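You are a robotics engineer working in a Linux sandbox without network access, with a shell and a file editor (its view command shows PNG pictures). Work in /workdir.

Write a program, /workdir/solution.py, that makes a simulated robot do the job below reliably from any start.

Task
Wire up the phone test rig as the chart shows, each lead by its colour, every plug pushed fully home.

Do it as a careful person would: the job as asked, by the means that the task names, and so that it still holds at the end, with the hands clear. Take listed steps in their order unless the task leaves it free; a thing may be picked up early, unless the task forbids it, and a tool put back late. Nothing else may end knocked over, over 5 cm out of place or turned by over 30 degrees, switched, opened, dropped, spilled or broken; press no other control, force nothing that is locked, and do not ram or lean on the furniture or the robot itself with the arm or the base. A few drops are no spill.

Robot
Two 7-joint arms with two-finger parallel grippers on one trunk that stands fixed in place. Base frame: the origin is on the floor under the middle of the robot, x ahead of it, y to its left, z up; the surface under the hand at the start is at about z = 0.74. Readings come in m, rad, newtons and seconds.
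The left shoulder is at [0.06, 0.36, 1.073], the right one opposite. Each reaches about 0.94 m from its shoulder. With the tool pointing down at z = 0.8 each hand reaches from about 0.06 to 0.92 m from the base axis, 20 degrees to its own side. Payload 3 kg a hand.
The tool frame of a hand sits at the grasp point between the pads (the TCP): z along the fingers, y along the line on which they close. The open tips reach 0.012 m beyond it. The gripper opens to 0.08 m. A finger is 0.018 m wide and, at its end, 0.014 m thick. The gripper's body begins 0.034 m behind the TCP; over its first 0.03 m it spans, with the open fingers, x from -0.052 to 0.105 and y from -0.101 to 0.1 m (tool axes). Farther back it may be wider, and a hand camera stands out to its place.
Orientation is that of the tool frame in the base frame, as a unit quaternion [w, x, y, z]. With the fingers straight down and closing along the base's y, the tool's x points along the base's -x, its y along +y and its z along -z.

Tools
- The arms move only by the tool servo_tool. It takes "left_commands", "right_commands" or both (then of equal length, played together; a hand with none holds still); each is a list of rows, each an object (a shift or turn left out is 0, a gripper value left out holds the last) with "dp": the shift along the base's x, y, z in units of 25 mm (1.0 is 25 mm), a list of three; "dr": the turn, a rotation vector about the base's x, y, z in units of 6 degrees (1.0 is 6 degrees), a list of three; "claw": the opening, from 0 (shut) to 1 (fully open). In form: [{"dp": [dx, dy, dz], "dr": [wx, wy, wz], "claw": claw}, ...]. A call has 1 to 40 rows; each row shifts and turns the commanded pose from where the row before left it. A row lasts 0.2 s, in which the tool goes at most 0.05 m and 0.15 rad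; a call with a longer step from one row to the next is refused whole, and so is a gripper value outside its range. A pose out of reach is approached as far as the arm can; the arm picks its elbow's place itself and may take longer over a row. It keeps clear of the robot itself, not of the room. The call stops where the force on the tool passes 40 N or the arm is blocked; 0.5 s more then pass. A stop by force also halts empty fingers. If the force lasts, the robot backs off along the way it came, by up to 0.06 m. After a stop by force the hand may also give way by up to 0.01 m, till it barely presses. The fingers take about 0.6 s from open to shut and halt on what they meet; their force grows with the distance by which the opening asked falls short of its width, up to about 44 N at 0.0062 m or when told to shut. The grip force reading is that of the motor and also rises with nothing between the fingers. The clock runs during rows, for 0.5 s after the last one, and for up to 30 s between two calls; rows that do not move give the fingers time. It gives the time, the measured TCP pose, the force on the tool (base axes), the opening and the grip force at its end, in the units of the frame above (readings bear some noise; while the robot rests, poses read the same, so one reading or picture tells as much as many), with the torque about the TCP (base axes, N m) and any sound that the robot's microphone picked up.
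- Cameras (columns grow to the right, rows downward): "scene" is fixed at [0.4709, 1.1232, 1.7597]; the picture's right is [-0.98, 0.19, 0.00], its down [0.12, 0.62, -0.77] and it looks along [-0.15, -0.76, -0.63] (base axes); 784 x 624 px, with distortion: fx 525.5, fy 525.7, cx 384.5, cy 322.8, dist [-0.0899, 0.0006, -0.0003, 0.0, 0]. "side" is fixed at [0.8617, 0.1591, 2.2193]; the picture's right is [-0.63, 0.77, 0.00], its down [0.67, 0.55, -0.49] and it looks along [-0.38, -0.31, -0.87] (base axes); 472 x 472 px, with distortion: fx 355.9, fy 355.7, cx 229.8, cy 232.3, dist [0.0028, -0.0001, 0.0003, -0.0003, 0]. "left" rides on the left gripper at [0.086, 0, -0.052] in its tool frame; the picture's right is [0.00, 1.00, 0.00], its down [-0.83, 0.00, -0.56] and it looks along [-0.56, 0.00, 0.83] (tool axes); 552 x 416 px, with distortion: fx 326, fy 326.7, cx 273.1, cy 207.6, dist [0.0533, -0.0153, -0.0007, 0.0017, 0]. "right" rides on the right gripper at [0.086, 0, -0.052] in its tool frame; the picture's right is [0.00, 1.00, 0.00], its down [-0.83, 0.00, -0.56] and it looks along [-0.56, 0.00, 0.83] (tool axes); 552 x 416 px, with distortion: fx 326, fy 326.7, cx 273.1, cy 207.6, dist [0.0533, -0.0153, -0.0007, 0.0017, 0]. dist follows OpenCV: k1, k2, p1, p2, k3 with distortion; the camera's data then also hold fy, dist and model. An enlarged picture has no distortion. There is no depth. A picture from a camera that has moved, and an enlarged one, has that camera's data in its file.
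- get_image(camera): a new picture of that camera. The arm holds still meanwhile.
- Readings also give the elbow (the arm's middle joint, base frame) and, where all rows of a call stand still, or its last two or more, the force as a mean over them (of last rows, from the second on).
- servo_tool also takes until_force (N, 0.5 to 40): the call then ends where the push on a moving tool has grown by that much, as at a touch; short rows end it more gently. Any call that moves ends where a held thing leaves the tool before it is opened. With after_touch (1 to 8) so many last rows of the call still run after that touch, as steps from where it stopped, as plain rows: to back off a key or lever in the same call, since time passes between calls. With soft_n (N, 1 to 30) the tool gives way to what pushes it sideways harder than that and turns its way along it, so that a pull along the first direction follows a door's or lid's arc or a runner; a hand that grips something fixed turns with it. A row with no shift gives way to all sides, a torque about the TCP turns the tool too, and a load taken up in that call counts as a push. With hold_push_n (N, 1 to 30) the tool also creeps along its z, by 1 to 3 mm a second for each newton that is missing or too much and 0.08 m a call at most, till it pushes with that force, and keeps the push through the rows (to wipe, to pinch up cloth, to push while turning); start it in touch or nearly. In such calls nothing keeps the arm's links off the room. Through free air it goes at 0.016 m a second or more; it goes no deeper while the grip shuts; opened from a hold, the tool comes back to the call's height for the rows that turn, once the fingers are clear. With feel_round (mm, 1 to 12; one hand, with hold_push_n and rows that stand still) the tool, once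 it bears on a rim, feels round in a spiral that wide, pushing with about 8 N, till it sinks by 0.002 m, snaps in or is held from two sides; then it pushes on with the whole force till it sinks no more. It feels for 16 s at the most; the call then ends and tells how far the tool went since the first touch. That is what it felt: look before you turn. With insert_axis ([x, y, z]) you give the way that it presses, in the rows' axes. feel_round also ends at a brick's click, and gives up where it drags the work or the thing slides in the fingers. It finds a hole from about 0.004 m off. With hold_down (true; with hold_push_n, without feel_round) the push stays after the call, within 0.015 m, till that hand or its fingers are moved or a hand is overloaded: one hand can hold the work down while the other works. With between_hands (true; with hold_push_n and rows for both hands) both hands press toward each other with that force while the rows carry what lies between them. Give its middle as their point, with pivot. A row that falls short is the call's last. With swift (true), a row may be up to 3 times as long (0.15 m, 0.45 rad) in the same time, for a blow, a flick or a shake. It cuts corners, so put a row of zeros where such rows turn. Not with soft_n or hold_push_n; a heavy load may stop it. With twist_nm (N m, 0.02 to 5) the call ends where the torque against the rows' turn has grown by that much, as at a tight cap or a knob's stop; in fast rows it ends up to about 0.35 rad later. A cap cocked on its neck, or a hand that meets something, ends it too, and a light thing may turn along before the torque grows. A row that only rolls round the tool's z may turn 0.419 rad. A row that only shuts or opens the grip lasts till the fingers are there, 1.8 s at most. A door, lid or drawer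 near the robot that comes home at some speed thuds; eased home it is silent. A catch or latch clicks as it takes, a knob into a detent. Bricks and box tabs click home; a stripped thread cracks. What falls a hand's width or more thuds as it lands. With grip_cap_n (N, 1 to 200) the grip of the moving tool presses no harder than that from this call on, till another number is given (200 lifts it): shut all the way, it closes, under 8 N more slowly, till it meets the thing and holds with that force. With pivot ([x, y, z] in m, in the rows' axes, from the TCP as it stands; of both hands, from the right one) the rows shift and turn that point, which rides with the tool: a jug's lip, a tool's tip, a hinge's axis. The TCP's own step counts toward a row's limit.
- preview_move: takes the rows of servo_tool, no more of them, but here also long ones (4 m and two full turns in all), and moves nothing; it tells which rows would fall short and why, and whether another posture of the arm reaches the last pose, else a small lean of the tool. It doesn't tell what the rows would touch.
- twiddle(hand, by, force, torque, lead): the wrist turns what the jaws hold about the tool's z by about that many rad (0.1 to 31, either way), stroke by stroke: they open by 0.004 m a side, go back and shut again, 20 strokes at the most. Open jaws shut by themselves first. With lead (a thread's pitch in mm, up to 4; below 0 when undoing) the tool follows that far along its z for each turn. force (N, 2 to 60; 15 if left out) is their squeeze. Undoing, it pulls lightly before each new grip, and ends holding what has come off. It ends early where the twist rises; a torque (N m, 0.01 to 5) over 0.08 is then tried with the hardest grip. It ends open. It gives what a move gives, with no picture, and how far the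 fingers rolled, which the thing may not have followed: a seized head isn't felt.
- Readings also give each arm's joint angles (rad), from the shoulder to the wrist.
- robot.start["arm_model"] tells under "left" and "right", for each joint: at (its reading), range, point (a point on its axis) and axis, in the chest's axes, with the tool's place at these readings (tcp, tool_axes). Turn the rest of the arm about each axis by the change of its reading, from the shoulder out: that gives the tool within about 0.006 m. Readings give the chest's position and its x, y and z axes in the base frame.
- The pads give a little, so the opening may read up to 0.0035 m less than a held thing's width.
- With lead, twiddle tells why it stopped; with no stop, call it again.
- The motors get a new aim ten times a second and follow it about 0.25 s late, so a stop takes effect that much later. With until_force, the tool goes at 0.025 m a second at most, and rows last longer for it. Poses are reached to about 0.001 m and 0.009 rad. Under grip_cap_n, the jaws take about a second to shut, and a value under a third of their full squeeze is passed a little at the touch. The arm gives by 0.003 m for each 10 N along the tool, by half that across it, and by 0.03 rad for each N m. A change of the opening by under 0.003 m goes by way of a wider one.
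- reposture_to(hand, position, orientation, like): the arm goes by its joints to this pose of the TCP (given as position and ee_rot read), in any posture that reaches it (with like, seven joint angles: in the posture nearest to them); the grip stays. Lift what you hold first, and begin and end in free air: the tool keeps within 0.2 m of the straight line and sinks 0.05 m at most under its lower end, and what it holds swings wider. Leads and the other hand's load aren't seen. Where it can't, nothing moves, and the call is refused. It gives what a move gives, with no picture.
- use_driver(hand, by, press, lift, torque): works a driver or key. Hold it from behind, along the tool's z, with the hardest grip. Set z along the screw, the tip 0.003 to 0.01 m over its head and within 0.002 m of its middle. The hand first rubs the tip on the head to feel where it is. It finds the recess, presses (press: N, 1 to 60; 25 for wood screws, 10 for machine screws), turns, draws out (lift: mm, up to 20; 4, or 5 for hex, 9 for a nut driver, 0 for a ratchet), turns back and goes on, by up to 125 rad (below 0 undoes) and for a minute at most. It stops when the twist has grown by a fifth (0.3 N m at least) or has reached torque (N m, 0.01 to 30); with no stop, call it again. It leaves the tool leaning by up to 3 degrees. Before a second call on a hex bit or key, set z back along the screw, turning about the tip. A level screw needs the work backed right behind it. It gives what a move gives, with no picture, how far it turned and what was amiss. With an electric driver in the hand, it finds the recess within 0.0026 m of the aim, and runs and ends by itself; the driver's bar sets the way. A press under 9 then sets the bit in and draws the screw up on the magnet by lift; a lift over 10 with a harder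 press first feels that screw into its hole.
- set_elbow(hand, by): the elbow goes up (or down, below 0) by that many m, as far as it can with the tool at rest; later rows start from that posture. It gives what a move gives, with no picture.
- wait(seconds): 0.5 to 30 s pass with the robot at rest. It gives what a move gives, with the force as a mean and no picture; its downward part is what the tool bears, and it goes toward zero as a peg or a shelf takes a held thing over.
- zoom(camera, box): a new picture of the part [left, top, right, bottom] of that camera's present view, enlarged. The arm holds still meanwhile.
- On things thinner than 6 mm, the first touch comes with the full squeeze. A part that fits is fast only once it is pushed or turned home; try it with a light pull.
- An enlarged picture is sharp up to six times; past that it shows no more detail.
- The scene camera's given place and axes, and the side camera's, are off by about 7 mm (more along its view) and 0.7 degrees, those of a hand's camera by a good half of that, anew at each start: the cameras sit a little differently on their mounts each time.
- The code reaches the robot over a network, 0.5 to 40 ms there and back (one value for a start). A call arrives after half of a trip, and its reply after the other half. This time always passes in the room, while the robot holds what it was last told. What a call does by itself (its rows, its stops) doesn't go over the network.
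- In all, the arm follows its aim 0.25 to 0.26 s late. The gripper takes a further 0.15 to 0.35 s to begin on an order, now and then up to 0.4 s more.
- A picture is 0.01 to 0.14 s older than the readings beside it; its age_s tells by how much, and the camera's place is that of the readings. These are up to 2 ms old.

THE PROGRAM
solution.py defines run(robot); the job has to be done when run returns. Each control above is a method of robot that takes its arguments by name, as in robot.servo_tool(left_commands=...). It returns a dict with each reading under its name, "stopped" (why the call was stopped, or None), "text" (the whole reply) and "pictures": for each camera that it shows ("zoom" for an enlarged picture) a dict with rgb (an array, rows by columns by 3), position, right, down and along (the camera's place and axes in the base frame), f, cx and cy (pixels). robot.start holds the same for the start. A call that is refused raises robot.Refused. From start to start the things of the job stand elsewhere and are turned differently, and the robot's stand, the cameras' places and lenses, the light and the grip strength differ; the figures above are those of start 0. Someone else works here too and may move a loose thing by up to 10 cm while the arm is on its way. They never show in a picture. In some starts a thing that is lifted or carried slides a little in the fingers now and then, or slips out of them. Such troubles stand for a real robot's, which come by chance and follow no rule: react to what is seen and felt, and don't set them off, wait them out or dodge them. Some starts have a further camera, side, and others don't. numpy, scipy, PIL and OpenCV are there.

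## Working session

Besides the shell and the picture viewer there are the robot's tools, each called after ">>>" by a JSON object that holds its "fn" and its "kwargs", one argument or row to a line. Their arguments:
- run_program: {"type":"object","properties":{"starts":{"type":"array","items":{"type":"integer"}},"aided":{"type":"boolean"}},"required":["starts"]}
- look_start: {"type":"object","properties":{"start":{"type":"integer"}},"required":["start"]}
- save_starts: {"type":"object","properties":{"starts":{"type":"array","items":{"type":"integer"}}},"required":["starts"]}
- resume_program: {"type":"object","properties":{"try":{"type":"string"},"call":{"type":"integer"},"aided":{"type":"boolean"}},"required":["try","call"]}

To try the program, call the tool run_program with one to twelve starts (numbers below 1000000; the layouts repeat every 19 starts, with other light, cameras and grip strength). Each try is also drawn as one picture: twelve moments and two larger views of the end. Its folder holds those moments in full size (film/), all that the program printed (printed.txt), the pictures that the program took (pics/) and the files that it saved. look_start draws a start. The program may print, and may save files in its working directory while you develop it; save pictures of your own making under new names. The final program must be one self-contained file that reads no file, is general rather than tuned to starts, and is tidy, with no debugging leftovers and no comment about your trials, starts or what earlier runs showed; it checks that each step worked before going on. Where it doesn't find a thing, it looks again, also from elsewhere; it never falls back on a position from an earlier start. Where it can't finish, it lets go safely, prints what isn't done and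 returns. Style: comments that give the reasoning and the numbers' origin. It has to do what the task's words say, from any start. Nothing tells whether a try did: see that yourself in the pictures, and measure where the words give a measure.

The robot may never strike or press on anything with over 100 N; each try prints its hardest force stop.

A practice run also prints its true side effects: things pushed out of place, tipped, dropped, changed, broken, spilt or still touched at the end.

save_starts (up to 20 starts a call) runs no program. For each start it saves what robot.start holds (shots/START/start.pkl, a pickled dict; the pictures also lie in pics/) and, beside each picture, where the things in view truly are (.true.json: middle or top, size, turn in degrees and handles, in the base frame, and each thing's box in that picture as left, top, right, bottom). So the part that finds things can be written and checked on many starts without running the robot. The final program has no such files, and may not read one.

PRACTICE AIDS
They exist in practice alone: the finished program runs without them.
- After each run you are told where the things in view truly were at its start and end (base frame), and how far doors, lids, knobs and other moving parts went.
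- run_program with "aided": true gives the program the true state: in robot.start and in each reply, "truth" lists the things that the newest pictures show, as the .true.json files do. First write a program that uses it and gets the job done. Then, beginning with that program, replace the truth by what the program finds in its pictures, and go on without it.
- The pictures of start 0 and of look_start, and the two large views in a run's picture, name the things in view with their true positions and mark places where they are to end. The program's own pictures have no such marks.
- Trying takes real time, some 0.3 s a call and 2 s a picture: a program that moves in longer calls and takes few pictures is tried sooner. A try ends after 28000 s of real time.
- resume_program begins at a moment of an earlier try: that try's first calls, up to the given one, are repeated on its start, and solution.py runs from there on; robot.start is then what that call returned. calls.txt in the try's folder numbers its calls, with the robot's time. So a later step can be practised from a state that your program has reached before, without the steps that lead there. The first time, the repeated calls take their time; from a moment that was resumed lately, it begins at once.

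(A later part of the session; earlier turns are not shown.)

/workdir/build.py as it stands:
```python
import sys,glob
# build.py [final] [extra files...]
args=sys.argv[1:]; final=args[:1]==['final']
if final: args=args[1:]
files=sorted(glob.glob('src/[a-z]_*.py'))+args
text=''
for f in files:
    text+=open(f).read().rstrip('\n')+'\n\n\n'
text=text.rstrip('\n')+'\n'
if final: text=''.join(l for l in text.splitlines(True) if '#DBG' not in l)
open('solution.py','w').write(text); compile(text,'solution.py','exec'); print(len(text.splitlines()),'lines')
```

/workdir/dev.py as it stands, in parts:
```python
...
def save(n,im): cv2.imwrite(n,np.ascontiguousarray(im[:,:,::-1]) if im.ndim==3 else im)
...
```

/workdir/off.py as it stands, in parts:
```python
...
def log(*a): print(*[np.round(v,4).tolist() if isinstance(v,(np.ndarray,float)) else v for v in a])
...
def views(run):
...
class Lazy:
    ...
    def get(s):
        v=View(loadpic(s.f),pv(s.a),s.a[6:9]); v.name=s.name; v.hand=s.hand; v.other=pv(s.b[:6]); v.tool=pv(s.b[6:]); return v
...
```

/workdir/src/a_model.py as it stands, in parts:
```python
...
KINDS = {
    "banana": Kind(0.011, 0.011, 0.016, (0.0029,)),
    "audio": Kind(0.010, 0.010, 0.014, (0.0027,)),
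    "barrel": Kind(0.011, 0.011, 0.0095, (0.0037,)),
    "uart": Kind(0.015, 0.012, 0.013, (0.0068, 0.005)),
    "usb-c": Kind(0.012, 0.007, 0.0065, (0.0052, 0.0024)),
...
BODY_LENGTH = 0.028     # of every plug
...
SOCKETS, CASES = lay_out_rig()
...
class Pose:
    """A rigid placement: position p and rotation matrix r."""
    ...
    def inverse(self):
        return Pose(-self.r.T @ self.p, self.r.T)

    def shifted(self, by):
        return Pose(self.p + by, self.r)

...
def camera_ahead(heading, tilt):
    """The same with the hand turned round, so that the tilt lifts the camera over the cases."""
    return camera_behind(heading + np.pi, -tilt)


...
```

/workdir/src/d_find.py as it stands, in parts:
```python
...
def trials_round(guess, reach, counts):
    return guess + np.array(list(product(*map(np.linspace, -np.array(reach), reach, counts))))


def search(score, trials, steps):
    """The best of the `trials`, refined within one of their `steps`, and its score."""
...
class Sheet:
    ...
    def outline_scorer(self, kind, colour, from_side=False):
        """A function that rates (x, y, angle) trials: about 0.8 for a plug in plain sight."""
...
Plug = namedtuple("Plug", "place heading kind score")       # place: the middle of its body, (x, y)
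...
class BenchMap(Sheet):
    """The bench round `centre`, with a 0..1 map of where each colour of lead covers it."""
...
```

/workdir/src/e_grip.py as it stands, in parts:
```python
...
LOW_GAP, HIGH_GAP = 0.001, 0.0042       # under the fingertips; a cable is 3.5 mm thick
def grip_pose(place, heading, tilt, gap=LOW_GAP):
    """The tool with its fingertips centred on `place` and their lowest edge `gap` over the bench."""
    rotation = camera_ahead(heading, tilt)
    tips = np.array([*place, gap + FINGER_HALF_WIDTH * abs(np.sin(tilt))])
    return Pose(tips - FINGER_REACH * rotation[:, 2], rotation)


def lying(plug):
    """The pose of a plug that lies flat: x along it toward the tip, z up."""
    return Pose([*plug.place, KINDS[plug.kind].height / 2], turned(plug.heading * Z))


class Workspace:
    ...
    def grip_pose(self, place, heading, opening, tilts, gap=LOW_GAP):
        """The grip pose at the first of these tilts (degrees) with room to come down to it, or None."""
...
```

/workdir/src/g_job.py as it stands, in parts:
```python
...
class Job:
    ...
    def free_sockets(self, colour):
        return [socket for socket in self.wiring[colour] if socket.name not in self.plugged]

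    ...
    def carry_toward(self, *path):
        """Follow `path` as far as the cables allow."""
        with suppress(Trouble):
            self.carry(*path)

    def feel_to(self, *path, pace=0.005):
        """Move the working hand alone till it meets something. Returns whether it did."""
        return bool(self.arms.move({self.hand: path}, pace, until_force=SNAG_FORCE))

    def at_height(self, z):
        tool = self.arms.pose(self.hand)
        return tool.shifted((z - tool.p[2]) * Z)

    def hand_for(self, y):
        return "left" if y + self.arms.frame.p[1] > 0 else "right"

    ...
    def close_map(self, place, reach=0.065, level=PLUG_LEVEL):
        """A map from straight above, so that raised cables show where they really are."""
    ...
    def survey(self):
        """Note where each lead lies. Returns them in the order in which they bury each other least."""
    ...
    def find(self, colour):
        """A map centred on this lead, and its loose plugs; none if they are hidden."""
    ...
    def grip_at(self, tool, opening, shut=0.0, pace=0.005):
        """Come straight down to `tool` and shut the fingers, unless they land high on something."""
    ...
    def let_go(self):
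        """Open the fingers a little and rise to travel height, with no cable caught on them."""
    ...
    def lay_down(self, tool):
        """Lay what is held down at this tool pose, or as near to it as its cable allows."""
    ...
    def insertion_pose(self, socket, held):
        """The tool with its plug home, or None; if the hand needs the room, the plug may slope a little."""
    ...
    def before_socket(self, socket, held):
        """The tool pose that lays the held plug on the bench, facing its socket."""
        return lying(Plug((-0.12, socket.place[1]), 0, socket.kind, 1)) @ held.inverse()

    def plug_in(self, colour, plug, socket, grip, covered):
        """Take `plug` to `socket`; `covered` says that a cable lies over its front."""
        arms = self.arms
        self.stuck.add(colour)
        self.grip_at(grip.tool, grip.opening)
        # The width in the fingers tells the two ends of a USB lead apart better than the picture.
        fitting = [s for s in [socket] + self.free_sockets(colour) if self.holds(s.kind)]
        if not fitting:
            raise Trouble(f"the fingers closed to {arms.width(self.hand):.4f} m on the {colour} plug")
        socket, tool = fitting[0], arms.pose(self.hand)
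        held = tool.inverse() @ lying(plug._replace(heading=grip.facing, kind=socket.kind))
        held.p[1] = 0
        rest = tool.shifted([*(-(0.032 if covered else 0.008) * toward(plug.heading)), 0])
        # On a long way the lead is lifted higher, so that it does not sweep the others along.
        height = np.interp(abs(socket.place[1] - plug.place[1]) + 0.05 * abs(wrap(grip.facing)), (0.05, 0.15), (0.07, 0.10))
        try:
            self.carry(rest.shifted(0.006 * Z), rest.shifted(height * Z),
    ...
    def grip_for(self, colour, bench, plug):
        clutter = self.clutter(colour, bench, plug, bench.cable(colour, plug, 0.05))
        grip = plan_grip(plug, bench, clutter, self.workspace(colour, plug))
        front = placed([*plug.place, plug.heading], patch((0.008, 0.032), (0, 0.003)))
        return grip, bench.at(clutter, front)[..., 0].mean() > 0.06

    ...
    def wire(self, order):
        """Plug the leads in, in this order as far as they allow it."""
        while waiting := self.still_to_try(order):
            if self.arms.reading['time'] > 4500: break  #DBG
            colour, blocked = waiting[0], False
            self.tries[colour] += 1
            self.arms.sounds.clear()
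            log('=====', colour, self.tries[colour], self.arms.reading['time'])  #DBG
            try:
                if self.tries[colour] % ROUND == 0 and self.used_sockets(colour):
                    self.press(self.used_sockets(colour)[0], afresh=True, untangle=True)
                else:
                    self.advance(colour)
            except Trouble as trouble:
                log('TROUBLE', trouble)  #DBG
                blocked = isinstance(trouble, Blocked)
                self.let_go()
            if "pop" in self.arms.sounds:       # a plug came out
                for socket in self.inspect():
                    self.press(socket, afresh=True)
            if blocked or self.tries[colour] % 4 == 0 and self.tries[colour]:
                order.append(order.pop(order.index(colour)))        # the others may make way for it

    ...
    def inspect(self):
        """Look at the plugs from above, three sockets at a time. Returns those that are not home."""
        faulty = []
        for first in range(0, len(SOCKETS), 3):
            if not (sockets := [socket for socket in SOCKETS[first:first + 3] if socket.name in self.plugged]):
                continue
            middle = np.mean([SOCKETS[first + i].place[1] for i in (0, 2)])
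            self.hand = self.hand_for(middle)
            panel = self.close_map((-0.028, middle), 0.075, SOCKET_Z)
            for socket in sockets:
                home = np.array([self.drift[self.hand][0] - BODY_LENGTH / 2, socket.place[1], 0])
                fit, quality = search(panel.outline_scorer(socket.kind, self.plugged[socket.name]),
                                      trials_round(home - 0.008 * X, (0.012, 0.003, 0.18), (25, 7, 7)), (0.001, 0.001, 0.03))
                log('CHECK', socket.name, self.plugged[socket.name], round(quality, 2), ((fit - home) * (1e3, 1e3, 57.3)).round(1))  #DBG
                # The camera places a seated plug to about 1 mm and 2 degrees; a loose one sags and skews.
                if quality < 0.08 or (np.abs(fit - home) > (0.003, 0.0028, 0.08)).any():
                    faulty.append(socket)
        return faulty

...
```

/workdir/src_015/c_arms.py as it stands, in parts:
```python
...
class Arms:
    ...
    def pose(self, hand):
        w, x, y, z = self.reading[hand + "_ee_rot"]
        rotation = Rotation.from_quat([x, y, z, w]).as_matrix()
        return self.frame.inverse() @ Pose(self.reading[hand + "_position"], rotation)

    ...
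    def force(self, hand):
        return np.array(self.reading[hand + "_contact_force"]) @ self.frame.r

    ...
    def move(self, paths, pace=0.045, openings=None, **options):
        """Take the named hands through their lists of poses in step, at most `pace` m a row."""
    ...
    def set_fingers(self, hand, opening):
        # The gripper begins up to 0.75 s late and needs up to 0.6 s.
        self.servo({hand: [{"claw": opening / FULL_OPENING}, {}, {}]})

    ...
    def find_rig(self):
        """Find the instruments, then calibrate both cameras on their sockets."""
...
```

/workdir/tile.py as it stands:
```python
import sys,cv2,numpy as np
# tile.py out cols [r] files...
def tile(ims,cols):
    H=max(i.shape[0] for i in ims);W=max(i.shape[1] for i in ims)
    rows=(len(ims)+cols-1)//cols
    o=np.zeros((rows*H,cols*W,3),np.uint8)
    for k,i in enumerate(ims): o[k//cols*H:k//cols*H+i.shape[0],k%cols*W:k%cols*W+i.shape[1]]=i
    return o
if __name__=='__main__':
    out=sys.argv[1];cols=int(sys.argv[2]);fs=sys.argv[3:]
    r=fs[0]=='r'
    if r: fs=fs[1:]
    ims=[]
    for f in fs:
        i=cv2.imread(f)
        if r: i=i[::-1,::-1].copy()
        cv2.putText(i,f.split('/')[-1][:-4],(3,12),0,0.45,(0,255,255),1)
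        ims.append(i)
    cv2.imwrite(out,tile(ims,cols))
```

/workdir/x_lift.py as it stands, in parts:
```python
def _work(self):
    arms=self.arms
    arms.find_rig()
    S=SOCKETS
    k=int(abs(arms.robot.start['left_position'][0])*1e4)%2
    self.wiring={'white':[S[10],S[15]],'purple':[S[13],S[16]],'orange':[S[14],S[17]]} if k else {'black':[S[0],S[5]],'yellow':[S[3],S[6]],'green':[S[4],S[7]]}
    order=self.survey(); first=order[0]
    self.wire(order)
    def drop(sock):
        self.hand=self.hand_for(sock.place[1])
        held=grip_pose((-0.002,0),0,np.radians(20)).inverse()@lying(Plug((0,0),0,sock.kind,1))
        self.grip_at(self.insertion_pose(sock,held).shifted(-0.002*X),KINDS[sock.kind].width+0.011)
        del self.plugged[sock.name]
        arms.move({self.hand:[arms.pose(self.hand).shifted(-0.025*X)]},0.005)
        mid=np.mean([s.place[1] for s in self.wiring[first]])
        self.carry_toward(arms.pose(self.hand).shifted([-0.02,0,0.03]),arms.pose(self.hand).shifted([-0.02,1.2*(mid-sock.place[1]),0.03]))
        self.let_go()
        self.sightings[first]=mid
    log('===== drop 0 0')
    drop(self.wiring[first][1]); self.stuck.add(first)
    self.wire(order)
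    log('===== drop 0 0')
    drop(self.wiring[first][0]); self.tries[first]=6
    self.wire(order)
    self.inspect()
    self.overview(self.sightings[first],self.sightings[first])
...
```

View /workdir/v/a.png

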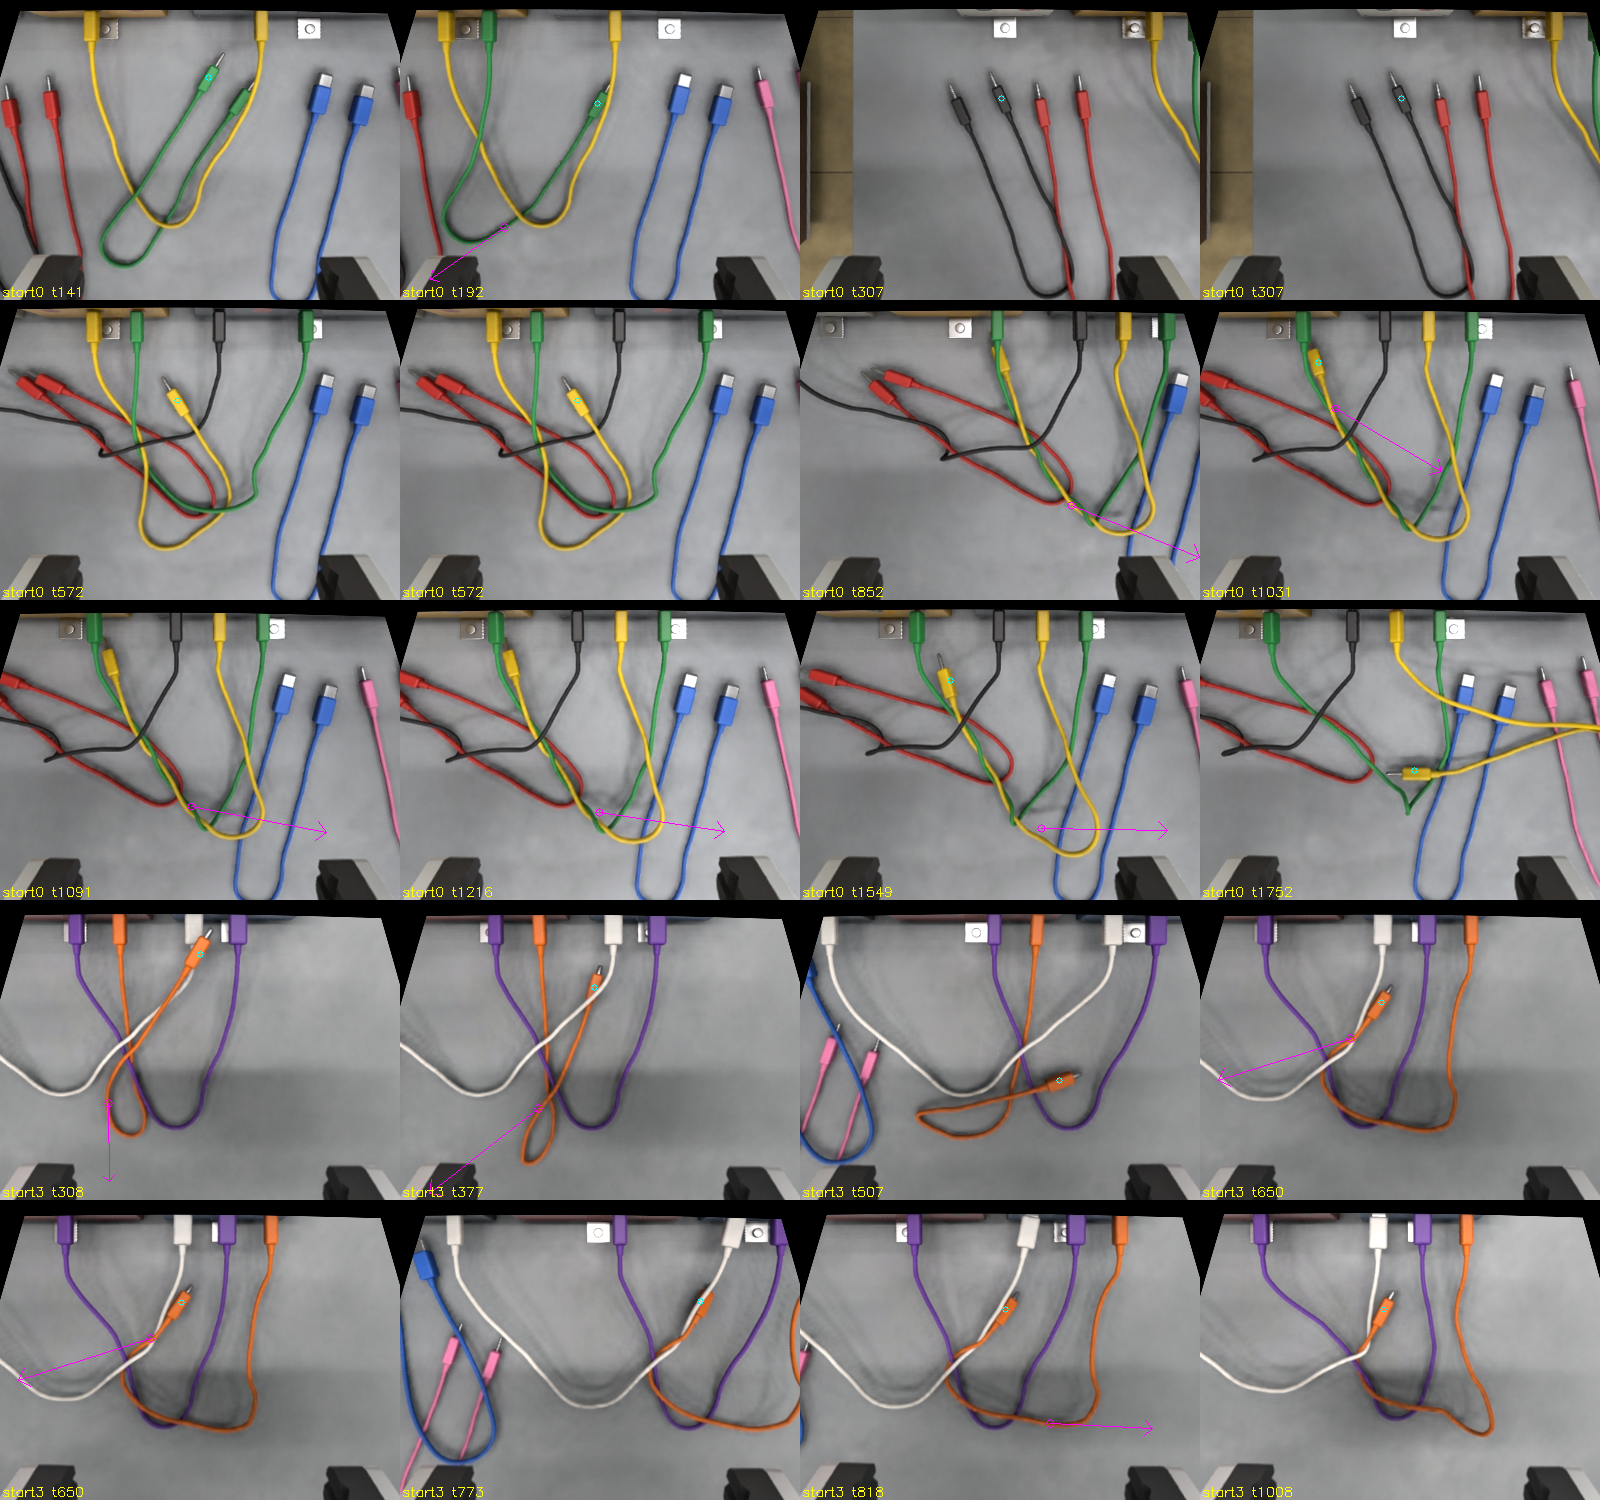

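```bash
cd /workdir; python3 - <<'E'
s=open('src/g_job.py').read()
s=s.replace('''            for socket in sockets:
                home = np.array([self.drift''','''            panel.seen &= panel.points[..., 0] < -0.003     # the glossy fronts mirror the plugs
            for socket in sockets:
                home = np.array([self.drift''')
s=s.replace('''trials_round(home - 0.008 * X, (0.012, 0.003, 0.18), (25, 7, 7))''','''trials_round(home - 0.009 * X, (0.010, 0.003, 0.18), (21, 7, 7))''')
open('src/g_job.py','w').write(s)
E
cat > t30.py <<'E'
from off import *
import collections
# re-run the inspection fits offline, old against new
CH=dict(zip((0,5,1,2,3,6,4,7,8,11,9,12,10,15,13,16,14,17),[c for c in 'black red yellow green blue pink white purple orange'.split() for _ in 'ab']))
D=[]
for run in sys.argv[1:]:
    L=open(f'runs/{run}/log.txt').read().splitlines(); idx=[i for i,l in enumerate(L) if l.startswith('VIEW')]
    for i,l in zip(idx,views(run)):
        if not l.tag.startswith('close -0.0280') or not L[i+1].startswith('CHECK'): continue
        v=l.get(); a=[float(x) for x in l.tag.split()[1:]]
        m=BenchMap(v,v.tool,0.08,a[:2],a[2],0.0005,a[3]); m.seen&=m.points[...,0]<-0.003
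        j=i+1
        while j<len(L) and L[j].startswith('CHECK'):
            w=L[j].split(); s=[s for s in SOCKETS if s.name==w[1]+' '+w[2]][0]
            home=np.array([-BODY_LENGTH/2,s.place[1],0])
            fit,q=search(m.outline_scorer(s.kind,w[3]),trials_round(home-0.009*X,(0.010,0.003,0.18),(21,7,7)),(0.001,0.001,0.03))
            d=((fit-home)*(1e3,1e3,57.3)).round(1); old=json.loads(re.search(r'\[.*\]',L[j]).group(0)); D.append([q,*d,float(w[4]),*old])
            if abs(d[0])>2.4 or q<0.15 or abs(d[2])>4 or abs(d[1])>2.4: print(run,L[j][6:],'->',round(q,2),d)
            j+=1
D=np.array(D); print(len(D),np.percentile(D,[2,50,98],axis=0).round(2))
E
python3 t30.py 019_start0 019_start3 015_start19 015_start20 015_start24 015_start26 015_start27 015_start29 2>&1 | tail -22
```

```text
019_start3 HUB 1 white 0.58 [-4.2, 1.7, -5.2] -> 0.56 [-3.7  1.7 -4.9]
015_start27 METER A red 0.77 [0.3, -2.8, -0.6] -> 0.64 [-1.2 -2.8 -0.6]
015_start27 FIXTURE UART blue 0.71 [0.3, -2.5, -0.9] -> 0.6 [-0.8 -2.5 -0.9]
015_start27 HUB 12V orange 0.67 [0.0, -3.2, -0.3] -> 0.62 [ 0.8 -3.2 -0.6]
015_start27 FIXTURE UART blue 0.64 [0.5, -2.7, -0.9] -> 0.54 [-0.5 -2.7 -0.9]
243 [[ 0.42 -1.33 -2.3  -1.1   0.41 -1.3  -2.3  -1.7 ]
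 [ 0.62  0.   -0.5   0.    0.71 -0.2  -0.5   0.  ]
 [ 0.74  2.3   0.53  1.4   0.8   4.2   0.7   1.1 ]]
```

```bash
cd /workdir; sed -i 's/(np.abs(fit - home) > (0.003, 0.0028, 0.08)).any()/(np.abs(fit - home) > (0.003, 0.0038, 0.08)).any()/' src/g_job.py
cat > x_roll.py <<'E'
def _work(self):
    arms=self.arms
    arms.find_rig()
    S=SOCKETS
    k=int(abs(arms.robot.start['left_position'][0])*1e4)%2
    colour='white' if k else 'purple'
    self.wiring={'white':[S[10],S[15]]} if k else {'purple':[S[13],S[16]]}
    order=self.survey()
    self.wire(order)
    def taut(anchor):
        t=arms.pose(self.hand)
        self.carry_toward(self.at_height(0.1))
        self.carry_toward(Pose([-0.06,anchor.place[1],0.55],camera_ahead(0,np.radians(20))))
        log('NOTE taut',arms.pose(self.hand).p,arms.force(self.hand))
    for rnd,(e,remedies) in enumerate(((1,'iitt'),(0,'ttii'),(1,'iitt'))):
        if self.free_sockets(colour): break
        sock,anchor=self.wiring[colour][e],self.wiring[colour][1-e]
        log('===== drop',rnd,arms.reading['time'])
        self.hand=self.hand_for(sock.place[1])
        held=grip_pose((-0.002,0),0,np.radians(20)).inverse()@lying(Plug((0,0),0,sock.kind,1))
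        self.grip_at(self.insertion_pose(sock,held).shifted(-0.002*X),KINDS[sock.kind].width+0.011)
        del self.plugged[sock.name]
        arms.move({self.hand:[arms.pose(self.hand).shifted(-0.025*X)]},0.005)
        self.carry_toward(arms.pose(self.hand).shifted([-0.03,0,0.05]))
        taut(anchor)
        self.carry_toward(Pose([-0.12,sock.place[1],0.15],arms.pose(self.hand).r))
        self.lay_down(self.before_socket(sock,held)); self.let_go()
        self.sightings[colour]=sock.place[1]
        for remedy in remedies+'x':
            log('=====',colour,remedy,arms.reading['time'])
            try:
                self.tries[colour]=1
                bench,plugs=self.find(colour)
                if not plugs: log('NOTE unseen'); self.close_map((-0.12,sock.place[1])); plugs=[Plug(np.array([-0.12,sock.place[1]]),0,sock.kind,0)]
                plug=plugs[0]; close=self.close_map(plug.place)
                plug=([o for o in close.plugs(colour,[plug.kind]) if np.linalg.norm(o.place-plug.place)<0.02]+[plug])[0]
                grip,covered=self.grip_for(colour,close,plug)
                log('NOTE grip %.2f %.1f'%(plug.score,grip.cost))
                try: self.plug_in(colour,plug,sock,grip,covered)
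                except Trouble as t:
                    log('TROUBLE',t)
                    if 'closed to' in str(t):
                        if remedy=='i':
                            arms.set_fingers(self.hand,0.02)
                            spot=grip.tool.shifted((KINDS[sock.kind].height+0.0005-LOW_GAP)*Z)
                            self.feel_to(spot,spot.shifted(0.02*spot.r[:,1]),spot.shifted(-0.02*spot.r[:,1]))
                        else:
                            held=arms.pose(self.hand).inverse()@lying(plug)
                            taut(anchor)
                            self.carry_toward(Pose([-0.12,sock.place[1],0.15],arms.pose(self.hand).r))
                            self.lay_down(self.before_socket(sock,held).shifted(0.003*Z))
                        log('NOTE remedy',remedy)
                    self.let_go()
                if not self.free_sockets(colour): break
            except Trouble as t:
                log('TROUBLE',t); self.let_go()
    self.inspect()
Job.work=_work
E
python3 build.py x_roll.py
```

```text
1749 lines
```

>>> {"fn": "run_program", "kwargs": {
  "starts": [0,1,2,3]
}}

```text
start 0: the program ran to its end; ended at 531 s after 213 calls; force stops 0; side effects: none; picture: runs/020_start0/film.png
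truly, at the start (base frame, m): black test lead middle [0.514, 0.303, 0.743]; black plug middle [0.621, 0.37, 0.745], turned -66.0 degrees; black plug middle [0.633, 0.329, 0.745], turned -66.0 degrees; red test lead middle [0.504, 0.247, 0.744]; red plug middle [0.621, 0.289, 0.745], turned -79.0 degrees; red plug middle [0.629, 0.248, 0.745], turned -81.0 degrees; yellow test lead middle [0.53, 0.177, 0.743]; yellow plug middle [0.653, 0.183, 0.745], turned -101.0 degrees; yellow plug middle [0.651, 0.155, 0.746], turned -89.0 degrees; green test lead middle [0.538, 0.156, 0.745]; green plug middle [0.649, 0.099, 0.745], turned -124.0 degrees; green plug middle [0.623, 0.067, 0.745], turned -123.0 degrees; blue test lead middle [0.51, -0.008, 0.742]; blue plug middle [0.633, -0.019, 0.746], turned -105.0 degrees; blue plug middle [0.622, -0.059, 0.746], turned -105.0 degrees; pink test lead middle [0.526, -0.152, 0.742]
truly, at the end (base frame, m): black test lead middle [0.514, 0.303, 0.743]; black plug middle [0.621, 0.37, 0.745], turned -66.0 degrees; black plug middle [0.633, 0.329, 0.745], turned -66.0 degrees; red test lead middle [0.504, 0.247, 0.744]; red plug middle [0.621, 0.289, 0.745], turned -79.0 degrees; red plug middle [0.629, 0.248, 0.745], turned -81.0 degrees; yellow test lead middle [0.53, 0.177, 0.743]; yellow plug middle [0.653, 0.183, 0.745], turned -101.0 degrees; yellow plug middle [0.651, 0.155, 0.746], turned -89.0 degrees; green test lead middle [0.538, 0.156, 0.745]; green plug middle [0.649, 0.099, 0.745], turned -124.0 degrees; green plug middle [0.623, 0.067, 0.745], turned -123.0 degrees; blue test lead middle [0.51, -0.008, 0.742]; blue plug middle [0.633, -0.019, 0.746], turned -105.0 degrees; blue plug middle [0.622, -0.059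, 0.746], turned -105.0 degrees; pink test lead middle [0.526, -0.152, 0.742]
Not done: the purple lead is not plugged into HUB 2

start 1: the program ran to its end; ended at 530 s after 212 calls; force stops 0; side effects: none; picture: runs/020_start1/film.png
truly, at the start (base frame, m): black test lead middle [0.568, 0.457, 0.742]; black plug middle [0.686, 0.497, 0.745], turned -81.0 degrees; black plug middle [0.693, 0.455, 0.745], turned -81.0 degrees; red test lead middle [0.501, 0.352, 0.742]; red plug middle [0.623, 0.375, 0.745], turned -89.0 degrees; red plug middle [0.624, 0.333, 0.745], turned -89.0 degrees; yellow test lead middle [0.553, 0.225, 0.743]; yellow plug middle [0.657, 0.295, 0.745], turned -67.0 degrees; yellow plug middle [0.676, 0.25, 0.745], turned -68.0 degrees; green test lead middle [0.545, 0.258, 0.745]; green plug middle [0.643, 0.181, 0.746], turned 56.0 degrees; green plug middle [0.614, 0.164, 0.745], turned 30.0 degrees; blue test lead middle [0.542, 0.005, 0.743]; blue plug middle [0.642, 0.075, 0.746], turned -64.0 degrees; blue plug middle [0.661, 0.038, 0.746], turned -64.0 degrees; pink test lead middle [0.552, -0.041, 0.743]
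truly, at the end (base frame, m): black test lead middle [0.568, 0.457, 0.742]; black plug middle [0.686, 0.497, 0.745], turned -81.0 degrees; black plug middle [0.693, 0.455, 0.745], turned -81.0 degrees; red test lead middle [0.501, 0.352, 0.742]; red plug middle [0.623, 0.375, 0.745], turned -89.0 degrees; red plug middle [0.624, 0.333, 0.745], turned -89.0 degrees; yellow test lead middle [0.553, 0.225, 0.743]; yellow plug middle [0.657, 0.295, 0.745], turned -67.0 degrees; yellow plug middle [0.676, 0.25, 0.745], turned -68.0 degrees; green test lead middle [0.545, 0.258, 0.745]; green plug middle [0.643, 0.181, 0.746], turned 56.0 degrees; green plug middle [0.614, 0.164, 0.745], turned 30.0 degrees; blue test lead middle [0.542, 0.005, 0.743]; blue plug middle [0.642, 0.075, 0.746], turned -64.0 degrees; blue plug middle [0.661, 0.038, 0.746], turned -64.0 degrees; pink test lead middle [0.552, -0.041, 0.743]
Not done: the purple lead is not plugged into HUB 2

start 2: the program ran to its end; ended at 395 s after 182 calls; force stops 0; side effects: none; picture: runs/020_start2/film.png
truly, at the start (base frame, m): black test lead middle [0.451, 0.348, 0.742]; black plug middle [0.571, 0.314, 0.745], turned -116.0 degrees; black plug middle [0.552, 0.276, 0.745], turned -116.0 degrees; red test lead middle [0.492, 0.264, 0.742]; red plug middle [0.609, 0.224, 0.745], turned -119.0 degrees; red plug middle [0.589, 0.187, 0.745], turned -119.0 degrees; yellow test lead middle [0.547, 0.089, 0.742]; yellow plug middle [0.666, 0.126, 0.745], turned -83.0 degrees; yellow plug middle [0.672, 0.085, 0.745], turned -83.0 degrees; green test lead middle [0.481, -0.049, 0.745]; green plug middle [0.576, 0.035, 0.746], turned -57.0 degrees; green plug middle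 [0.594, -0.004, 0.746], turned -57.0 degrees; blue test lead middle [0.54, -0.056, 0.743]; blue plug middle [0.663, -0.057, 0.746], turned -100.0 degrees; blue plug middle [0.656, -0.098, 0.746], turned -99.0 degrees; pink test lead middle [0.485, -0.162, 0.742]
truly, at the end (base frame, m): black test lead middle [0.451, 0.348, 0.742]; black plug middle [0.571, 0.314, 0.745], turned -116.0 degrees; black plug middle [0.552, 0.276, 0.745], turned -116.0 degrees; red test lead middle [0.492, 0.264, 0.742]; red plug middle [0.609, 0.224, 0.745], turned -119.0 degrees; red plug middle [0.589, 0.187, 0.745], turned -119.0 degrees; yellow test lead middle [0.547, 0.089, 0.742]; yellow plug middle [0.666, 0.126, 0.745], turned -83.0 degrees; yellow plug middle [0.672, 0.085, 0.745], turned -83.0 degrees; green test lead middle [0.481, -0.049, 0.745]; green plug middle [0.576, 0.035, 0.746], turned -57.0 degrees; green plug middle [0.594, -0.004, 0.746], turned -57.0 degrees; blue test lead middle [0.54, -0.056, 0.743]; blue plug middle [0.663, -0.057, 0.746], turned -100.0 degrees; blue plug middle [0.656, -0.098, 0.746], turned -99.0 degrees; pink test lead middle [0.485, -0.162, 0.742]
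Not done: the white lead is not plugged into HUB 1

start 3: the program ran to its end; ended at 461 s after 166 calls; force stops 0; side effects: none; picture: runs/020_start3/film.png
truly, at the start (base frame, m): black test lead middle [0.344, 0.182, 0.742]; black plug middle [0.466, 0.202, 0.745], turned -90.0 degrees; black plug middle [0.466, 0.16, 0.745], turned -90.0 degrees; red test lead middle [0.484, 0.297, 0.742]; red plug middle [0.602, 0.256, 0.745], turned -119.0 degrees; red plug middle [0.581, 0.219, 0.745], turned -119.0 degrees; yellow test lead middle [0.431, 0.078, 0.742]; yellow plug middle [0.547, 0.127, 0.745], turned -76.0 degrees; yellow plug middle [0.554, 0.086, 0.745], turned -77.0 degrees; green test lead middle [0.42, 0.01, 0.742]; green plug middle [0.54, 0.038, 0.745], turned -86.0 degrees; green plug middle [0.545, -0.004, 0.745], turned -91.0 degrees; blue test lead middle [0.502, -0.13, 0.746]; blue plug middle [0.607, -0.068, 0.746], turned -72.0 degrees; blue plug middle [0.62, -0.108, 0.746], turned -72.0 degrees; pink test lead middle [0.414, -0.115, 0.742]
truly, at the end (base frame, m): black test lead middle [0.344, 0.182, 0.742]; black plug middle [0.466, 0.202, 0.745], turned -90.0 degrees; black plug middle [0.466, 0.16, 0.745], turned -90.0 degrees; red test lead middle [0.484, 0.297, 0.742]; red plug middle [0.602, 0.256, 0.745], turned -119.0 degrees; red plug middle [0.581, 0.219, 0.745], turned -119.0 degrees; yellow test lead middle [0.431, 0.078, 0.742]; yellow plug middle [0.547, 0.127, 0.745], turned -76.0 degrees; yellow plug middle [0.554, 0.086, 0.745], turned -77.0 degrees; green test lead middle [0.42, 0.01, 0.742]; green plug middle [0.54, 0.038, 0.745], turned -86.0 degrees; green plug middle [0.545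, -0.004, 0.745], turned -91.0 degrees; blue test lead middle [0.502, -0.13, 0.746]; blue plug middle [0.607, -0.068, 0.746], turned -72.0 degrees; blue plug middle [0.62, -0.108, 0.746], turned -72.0 degrees; pink test lead middle [0.414, -0.115, 0.742]
Not done: the white lead is not plugged into HUB 1
```

```bash
cd /workdir; for s in 0 1 2 3; do echo "## $s"; grep "^=====\|^NOTE\|^TROUBLE\|pop" runs/020_start$s/log.txt | sed -n '3,40p' | sed 's/.*pop.*/POP/; s/TROUBLE the fingers closed to//; s/on the .* plug//; s/===== [wp][a-z]* /| /; s/NOTE //' | cut -c1-70 | tr '\n' ' '; echo; done; rm -f v/a.png; python3 - <<'E'
from off import *
ims=[]
for s in range(4):
    V=views('020_start%d'%s); c=[l for l in V if l.tag.startswith('close')][2:7]; o=[l for l in V if l.tag.startswith('over')]
    for l in c: ims.append(cv2.resize(cv2.imread(l.f)[...,::-1],(300,226)))
    ims+=[np.zeros((226,300,3),np.uint8)]*(5-len(c))
    ims.append(cv2.resize(cv2.imread(o[-1].f)[...,::-1],(300,226)))
save('v/a.png',tile(ims,6))
E
```

```text
## 0
TROUBLE the fingers missed the purple cable | 2 111.1 ===== drop 0 159.8 POP POP POP taut [-0.0608, -0.5937, 0.5504] [0.7002, 0.6998, -0.5] | i 231.6 grip 0.60 2.4  0.0083 m  remedy i | i 261.1 grip 0.64 0.6  0.0082 m  remedy i | t 290.2 grip 0.36 0.3  0.0082 m  taut [-0.0579, -0.5915, 0.5495] [0.5996, -1.5002, -0.3] remedy t | t 361.2 grip 0.72 0.5  0.0085 m  taut [-0.0598, -0.5927, 0.5482] [0.0001, 0.5, 0.0] remedy t | x 447.8 grip 0.68 0.5  0.0084 m  taut [-0.0594, -0.5924, 0.5503] [0.0998, -0.9, -0.2] remedy x 
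## 1
===== drop 0 120.5 POP POP POP taut [-0.061, -0.5918, 0.5488] [0.5002, 0.4998, -0.1] | i 185.9 unseen grip 0.00 38.8 TROUBLE the purple plug sits badly in the fingers | i 248.2 unseen grip 0.48 0.8  0.0100 m  remedy i | t 280.6 unseen grip 0.25 18.1  0.0083 m  taut [-0.0601, -0.5929, 0.5499] [0.8, -0.0004, -0.5] remedy t | t 368.5 grip 0.37 0.8  0.0084 m  taut [-0.0595, -0.5929, 0.5504] [0.1004, 0.9, -0.3] remedy t | x 454.6 grip 0.70 2.0  0.0080 m  taut [-0.0606, -0.5943, 0.5509] [-0.6999, 0.3003, 0.1] remedy x 
## 2
===== drop 0 120.5 POP POP POP taut [-0.0611, -0.448, 0.5496] [-0.5001, 0.5999, 0.2] | i 190.0 grip 0.54 0.0 TROUBLE the white plug sits badly in the fingers | i 229.8 grip 0.47 0.0 TROUBLE the white plug sits badly in the fingers | t 269.6 grip 0.45 0.0 TROUBLE the white plug sits badly in the fingers | t 311.3 grip 0.44 0.0 TROUBLE the white plug sits badly in the fingers | x 351.4 grip 0.49 0.0 TROUBLE the white plug sits badly in the fingers 
## 3
| 1 74.9 ===== drop 0 116.6 POP POP POP taut [-0.0603, -0.4496, 0.5496] [0.5001, -0.0995, -0.3] | i 187.4 grip 0.75 3.3  0.0171 m  remedy i | i 213.6 grip 0.81 1.4  0.0173 m  remedy i | t 238.0 grip 0.83 2.8  0.0170 m  taut [-0.0592, -0.4481, 0.551] [0.1997, 0.3002, 0.1] remedy t | t 310.2 grip 0.33 0.5  0.0085 m  taut [-0.0599, -0.4477, 0.5498] [0.3998, 0.2004, 0.2] remedy t | x 383.0 grip 0.30 3.8  0.0085 m  taut [-0.0611, -0.4496, 0.5515] [-0.3992, -0.8004, -0.9] remedy x 
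```

View /workdir/v/a.png

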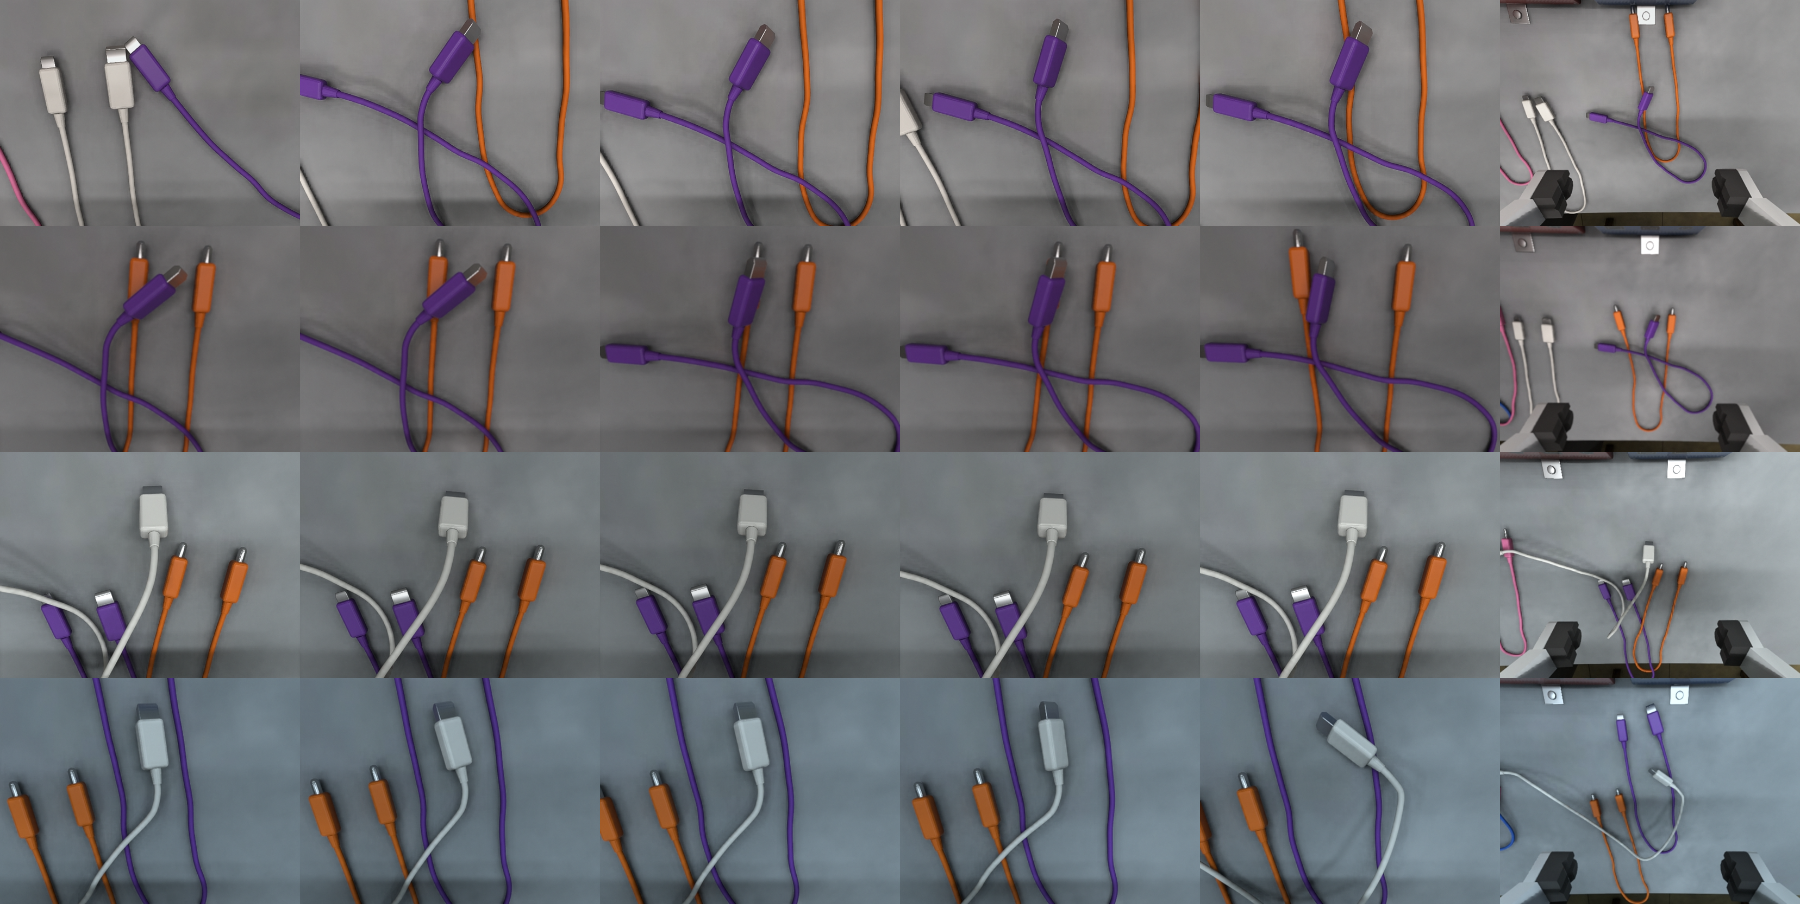

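```bash
cd /workdir; grep "^HOLD" runs/020_start2/log.txt | tail -4; python3 summ.py 015 '*' | cut -c1-260 | awk '/^##/{n=0} {if(n++<7) print}' | head -70
```

```text
HOLD 0.0638 [-7.2, 0.0, 8.9] -24.064 0.0157
HOLD 0.0604 [-6.5, 0.0, 9.1] -26.4513 0.0157
HOLD 0.0469 [-8.7, -0.0, 0.0] 0.6684 0.0156
HOLD 0.0531 [-6.2, -0.0, 9.1] -26.9289 0.0156
## 015_start19 All 18 plugs are home as the chart shows. E8
  green@145: g1.2 OK | g9.2H P12 <stop force tool changed by as much> <slack> | g14.5 P7 | g1.2 OK
  red@575: g31.1H P6 | g6.1 P4 | g0.6 OK | g21.7 P3 | g0.3 OK
  blue@780: g2.1 OK | g16.6H P4 | g0.0 OK
  orange@979: g3.0 OK | g15.3H P5 | g1.4 OK E
  press@1128: ~HUB_12V ok E
## 015_start20 All 18 plugs are home as the chart shows. E2
  white@584: g0.0 thud! <stop held thing left tool; command> | g0.2 OK | g1.9 OK
  yellow@700: g8.1H P6 | g2.0 OK | g14.4H P2 | g0.1 OK
  green@853: g1.2 OK | g17.9H P2 | g1.4 OK
  press@986: ~HUB_12V ok E
## 015_start24 All 18 plugs are home as the chart shows. E29
  red@150: g0.2 OK | g0.5 no(-4.0) OK
  yellow@419: g- P13 | g8.6H P21 | g14.9H P8 | g32.7H P16
  pink@825: g8.1H P3 | g1.3 OK | g16.2 P7 | g0.0 OK
  yellow@978: g1.3 OK | g2.6 <landed 0.009 m too high> | g0.1 P4 | g1.1 OK E
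  press@1142: ~HUB_12V ok E
## 015_start26 All 18 plugs are home as the chart shows. E16
  blue@148: g0.4 OK | g- P7 | g1.6 OK
  white@606: g0.6 OK | g17.1H P6 40N <stop force tool changed by as much> <caught while rising> <slack> | g0.0 OK
  red@738: g0.7 OK | g16.1 P3 40N | unseen P4 | g0.0 OK
  black@918: g1.8 OK | g6.9 P3 | g3.2H OK
  press@1051: ~HUB_12V ok E
## 015_start27 All 18 plugs are home as the chart shows. E18
  green@218: g5.2 P4 <stop force tool changed by as much> | g2.1 OK | g10.4 P3 | g1.0 OK
  black@451: g56.6H P10 | g0.3 no(-5.8) OK | g3.0H OK
  blue@616: g2.7 OK | g14.7H P3 | g4.2 OK
  CHECK METER A red 0.77 [0.3, -2.8, -0.6] E
  CHECK FIXTURE UART blue 0.71 [0.3, -2.5, -0.9]
  CHECK HUB 12V orange 0.67 [0.0, -3.2, -0.3]
## 015_start28 Not done: the white lead is not plugged into FIXTURE USB; the white lead is not plugged into HUB 1 E13
 <refused>
  red@221: g0.1 OK | g3.0H <landed 0.007 m too high> | g2.5 P2 | g0.4 OK
  white@434: g0.2 OK | g19.5 P3 | g0.7 OK
  black@561: g0.3 OK | g- P5 | g0.2 OK
  green@700: g3.4 OK | g11.2H P3 | g0.5 OK
  blue@820: g8.8 P3 | g0.0 OK | g1.7 OK
## 015_start29 All 18 plugs are home as the chart shows. E4
  red@246: g0.7 OK | g0.0 <stop force tool changed by as much> | g3.5H P6 <caught while rising> <slack> | g0.8 OK
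  blue@577: g1.0 OK | g12.5H P1 | g1.7 OK
  press@968: ~HUB_12V ok E
## 015_start30 Not done: the white lead is not plugged into HUB 1 E19
  red@37: g23.7H P22 | g0.1 OK | g0.4 OK
  yellow@184: g0.1 OK | g5.5H P2 | g0.0 OK
  blue@611: g0.4 OK | g17.0H P5 | g0.0 OK
  white@722: g0.1 OK | unseen P4 | g0.0 OK
  purple@862: g9.3H P7 | g11.3 P6 | g0.0 OK | g9.2H P4 <stop force tool changed by as much> | g25.8H P15 <stop force tool changed by as much> <caught while rising> <slack> | g11.5H P8 | g0.0 <closed 0.0072 m purple> | g1.6 <purple cable cannot be reached> | g1
  CHECK HUB 1 white 0.15 [-10.7, 2.7, 2.9]
## 015_start31 Not done: the white lead is not plugged into FIXTURE USB; the white lead is not plugged into HUB 1 E58
  white@148: g0.0 OK | g6.0 P3 | P3 | g0.2 OK
  blue@410: g4.0H OK | g17.9H P14 <missed blue cable> | g10.1H P13 | unseen P10 <missed blue cable> | unseen P13 <missed blue cable>
  pink@787: g34.7H P30 <missed pink cable> | g41.5H P26 | g2.0 <pink sits badly in> | g3.3H P44
  green@935: g40.9H P97 <missed green cable> | g40.8H P144 | g5.1H OK | g- P30 <stop force tool changed by as much> <caught while rising> <slack> | pop! g- P10 | g27.2H P101 <landed 0.012 m too high> 40N | g15.2H <green cable cannot be reached>
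  blue@1285: g1.0 <closed 0.0170 m blue> | g2.0 P12 | g2.9H <closed 0.0172 m blue> | g3.2H P19
  blue@1573: g1.7 <closed 0.0111 m blue> | g1.7 P8 | unseen P22 40N | g0.2 q0.19 q0.17 OK E
## 015_start33 All 18 plugs are home as the chart shows. E4
  purple@220: g0.0 OK | g8.7H P6 <stop force tool changed by as much> <caught while rising> <slack> | g0.8 OK
  blue@608: g3.4 OK | g18.5 P4 | g0.0 OK
  green@720: g5.7 P3 | g0.1 OK | g7.9H P6 <stop force tool changed by as much> <slack> <caught while rising> <slack> | g1.8 OK
  CHECK HUB 2 purple 0.76 [-2.2, -3.8, 10.6]
  redo@1007: ~HUB_2 pop! OK
  press@1035: ~HUB_12V ok E
## 015_start36 All 18 plugs are home as the chart shows. E17
  green@301: g0.3 no(-3.0) no(-1.7) OK | g9.8H P12 <stop force tool changed by as much> <caught while rising> <slack> | unseen P4 | g5.2H OK
  pink@791: g0.6 OK | unseen P6 <caught while rising> <slack> | g0.6 OK
  white@934: g19.4 P3 | g0.0 OK | g15.1 P4 | g0.0 OK
  press@1110: ~HUB_12V ok E
## 015_start37 All 18 plugs are home as the chart shows. E5
  pink@695: g12.0H P4 | g3.3H OK | g0.1 OK
  press@921: ~HUB_12V ok E
```

```bash
cd /workdir; sed -i "s/> 4500: break  #DBG/> 3000: break  #DBG/" src/g_job.py; python3 build.py; python3 -m py_compile solution.py; rm -rf src_021; cp -r src src_021; cp solution.py sol_021.py
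```

```text
1689 lines
```

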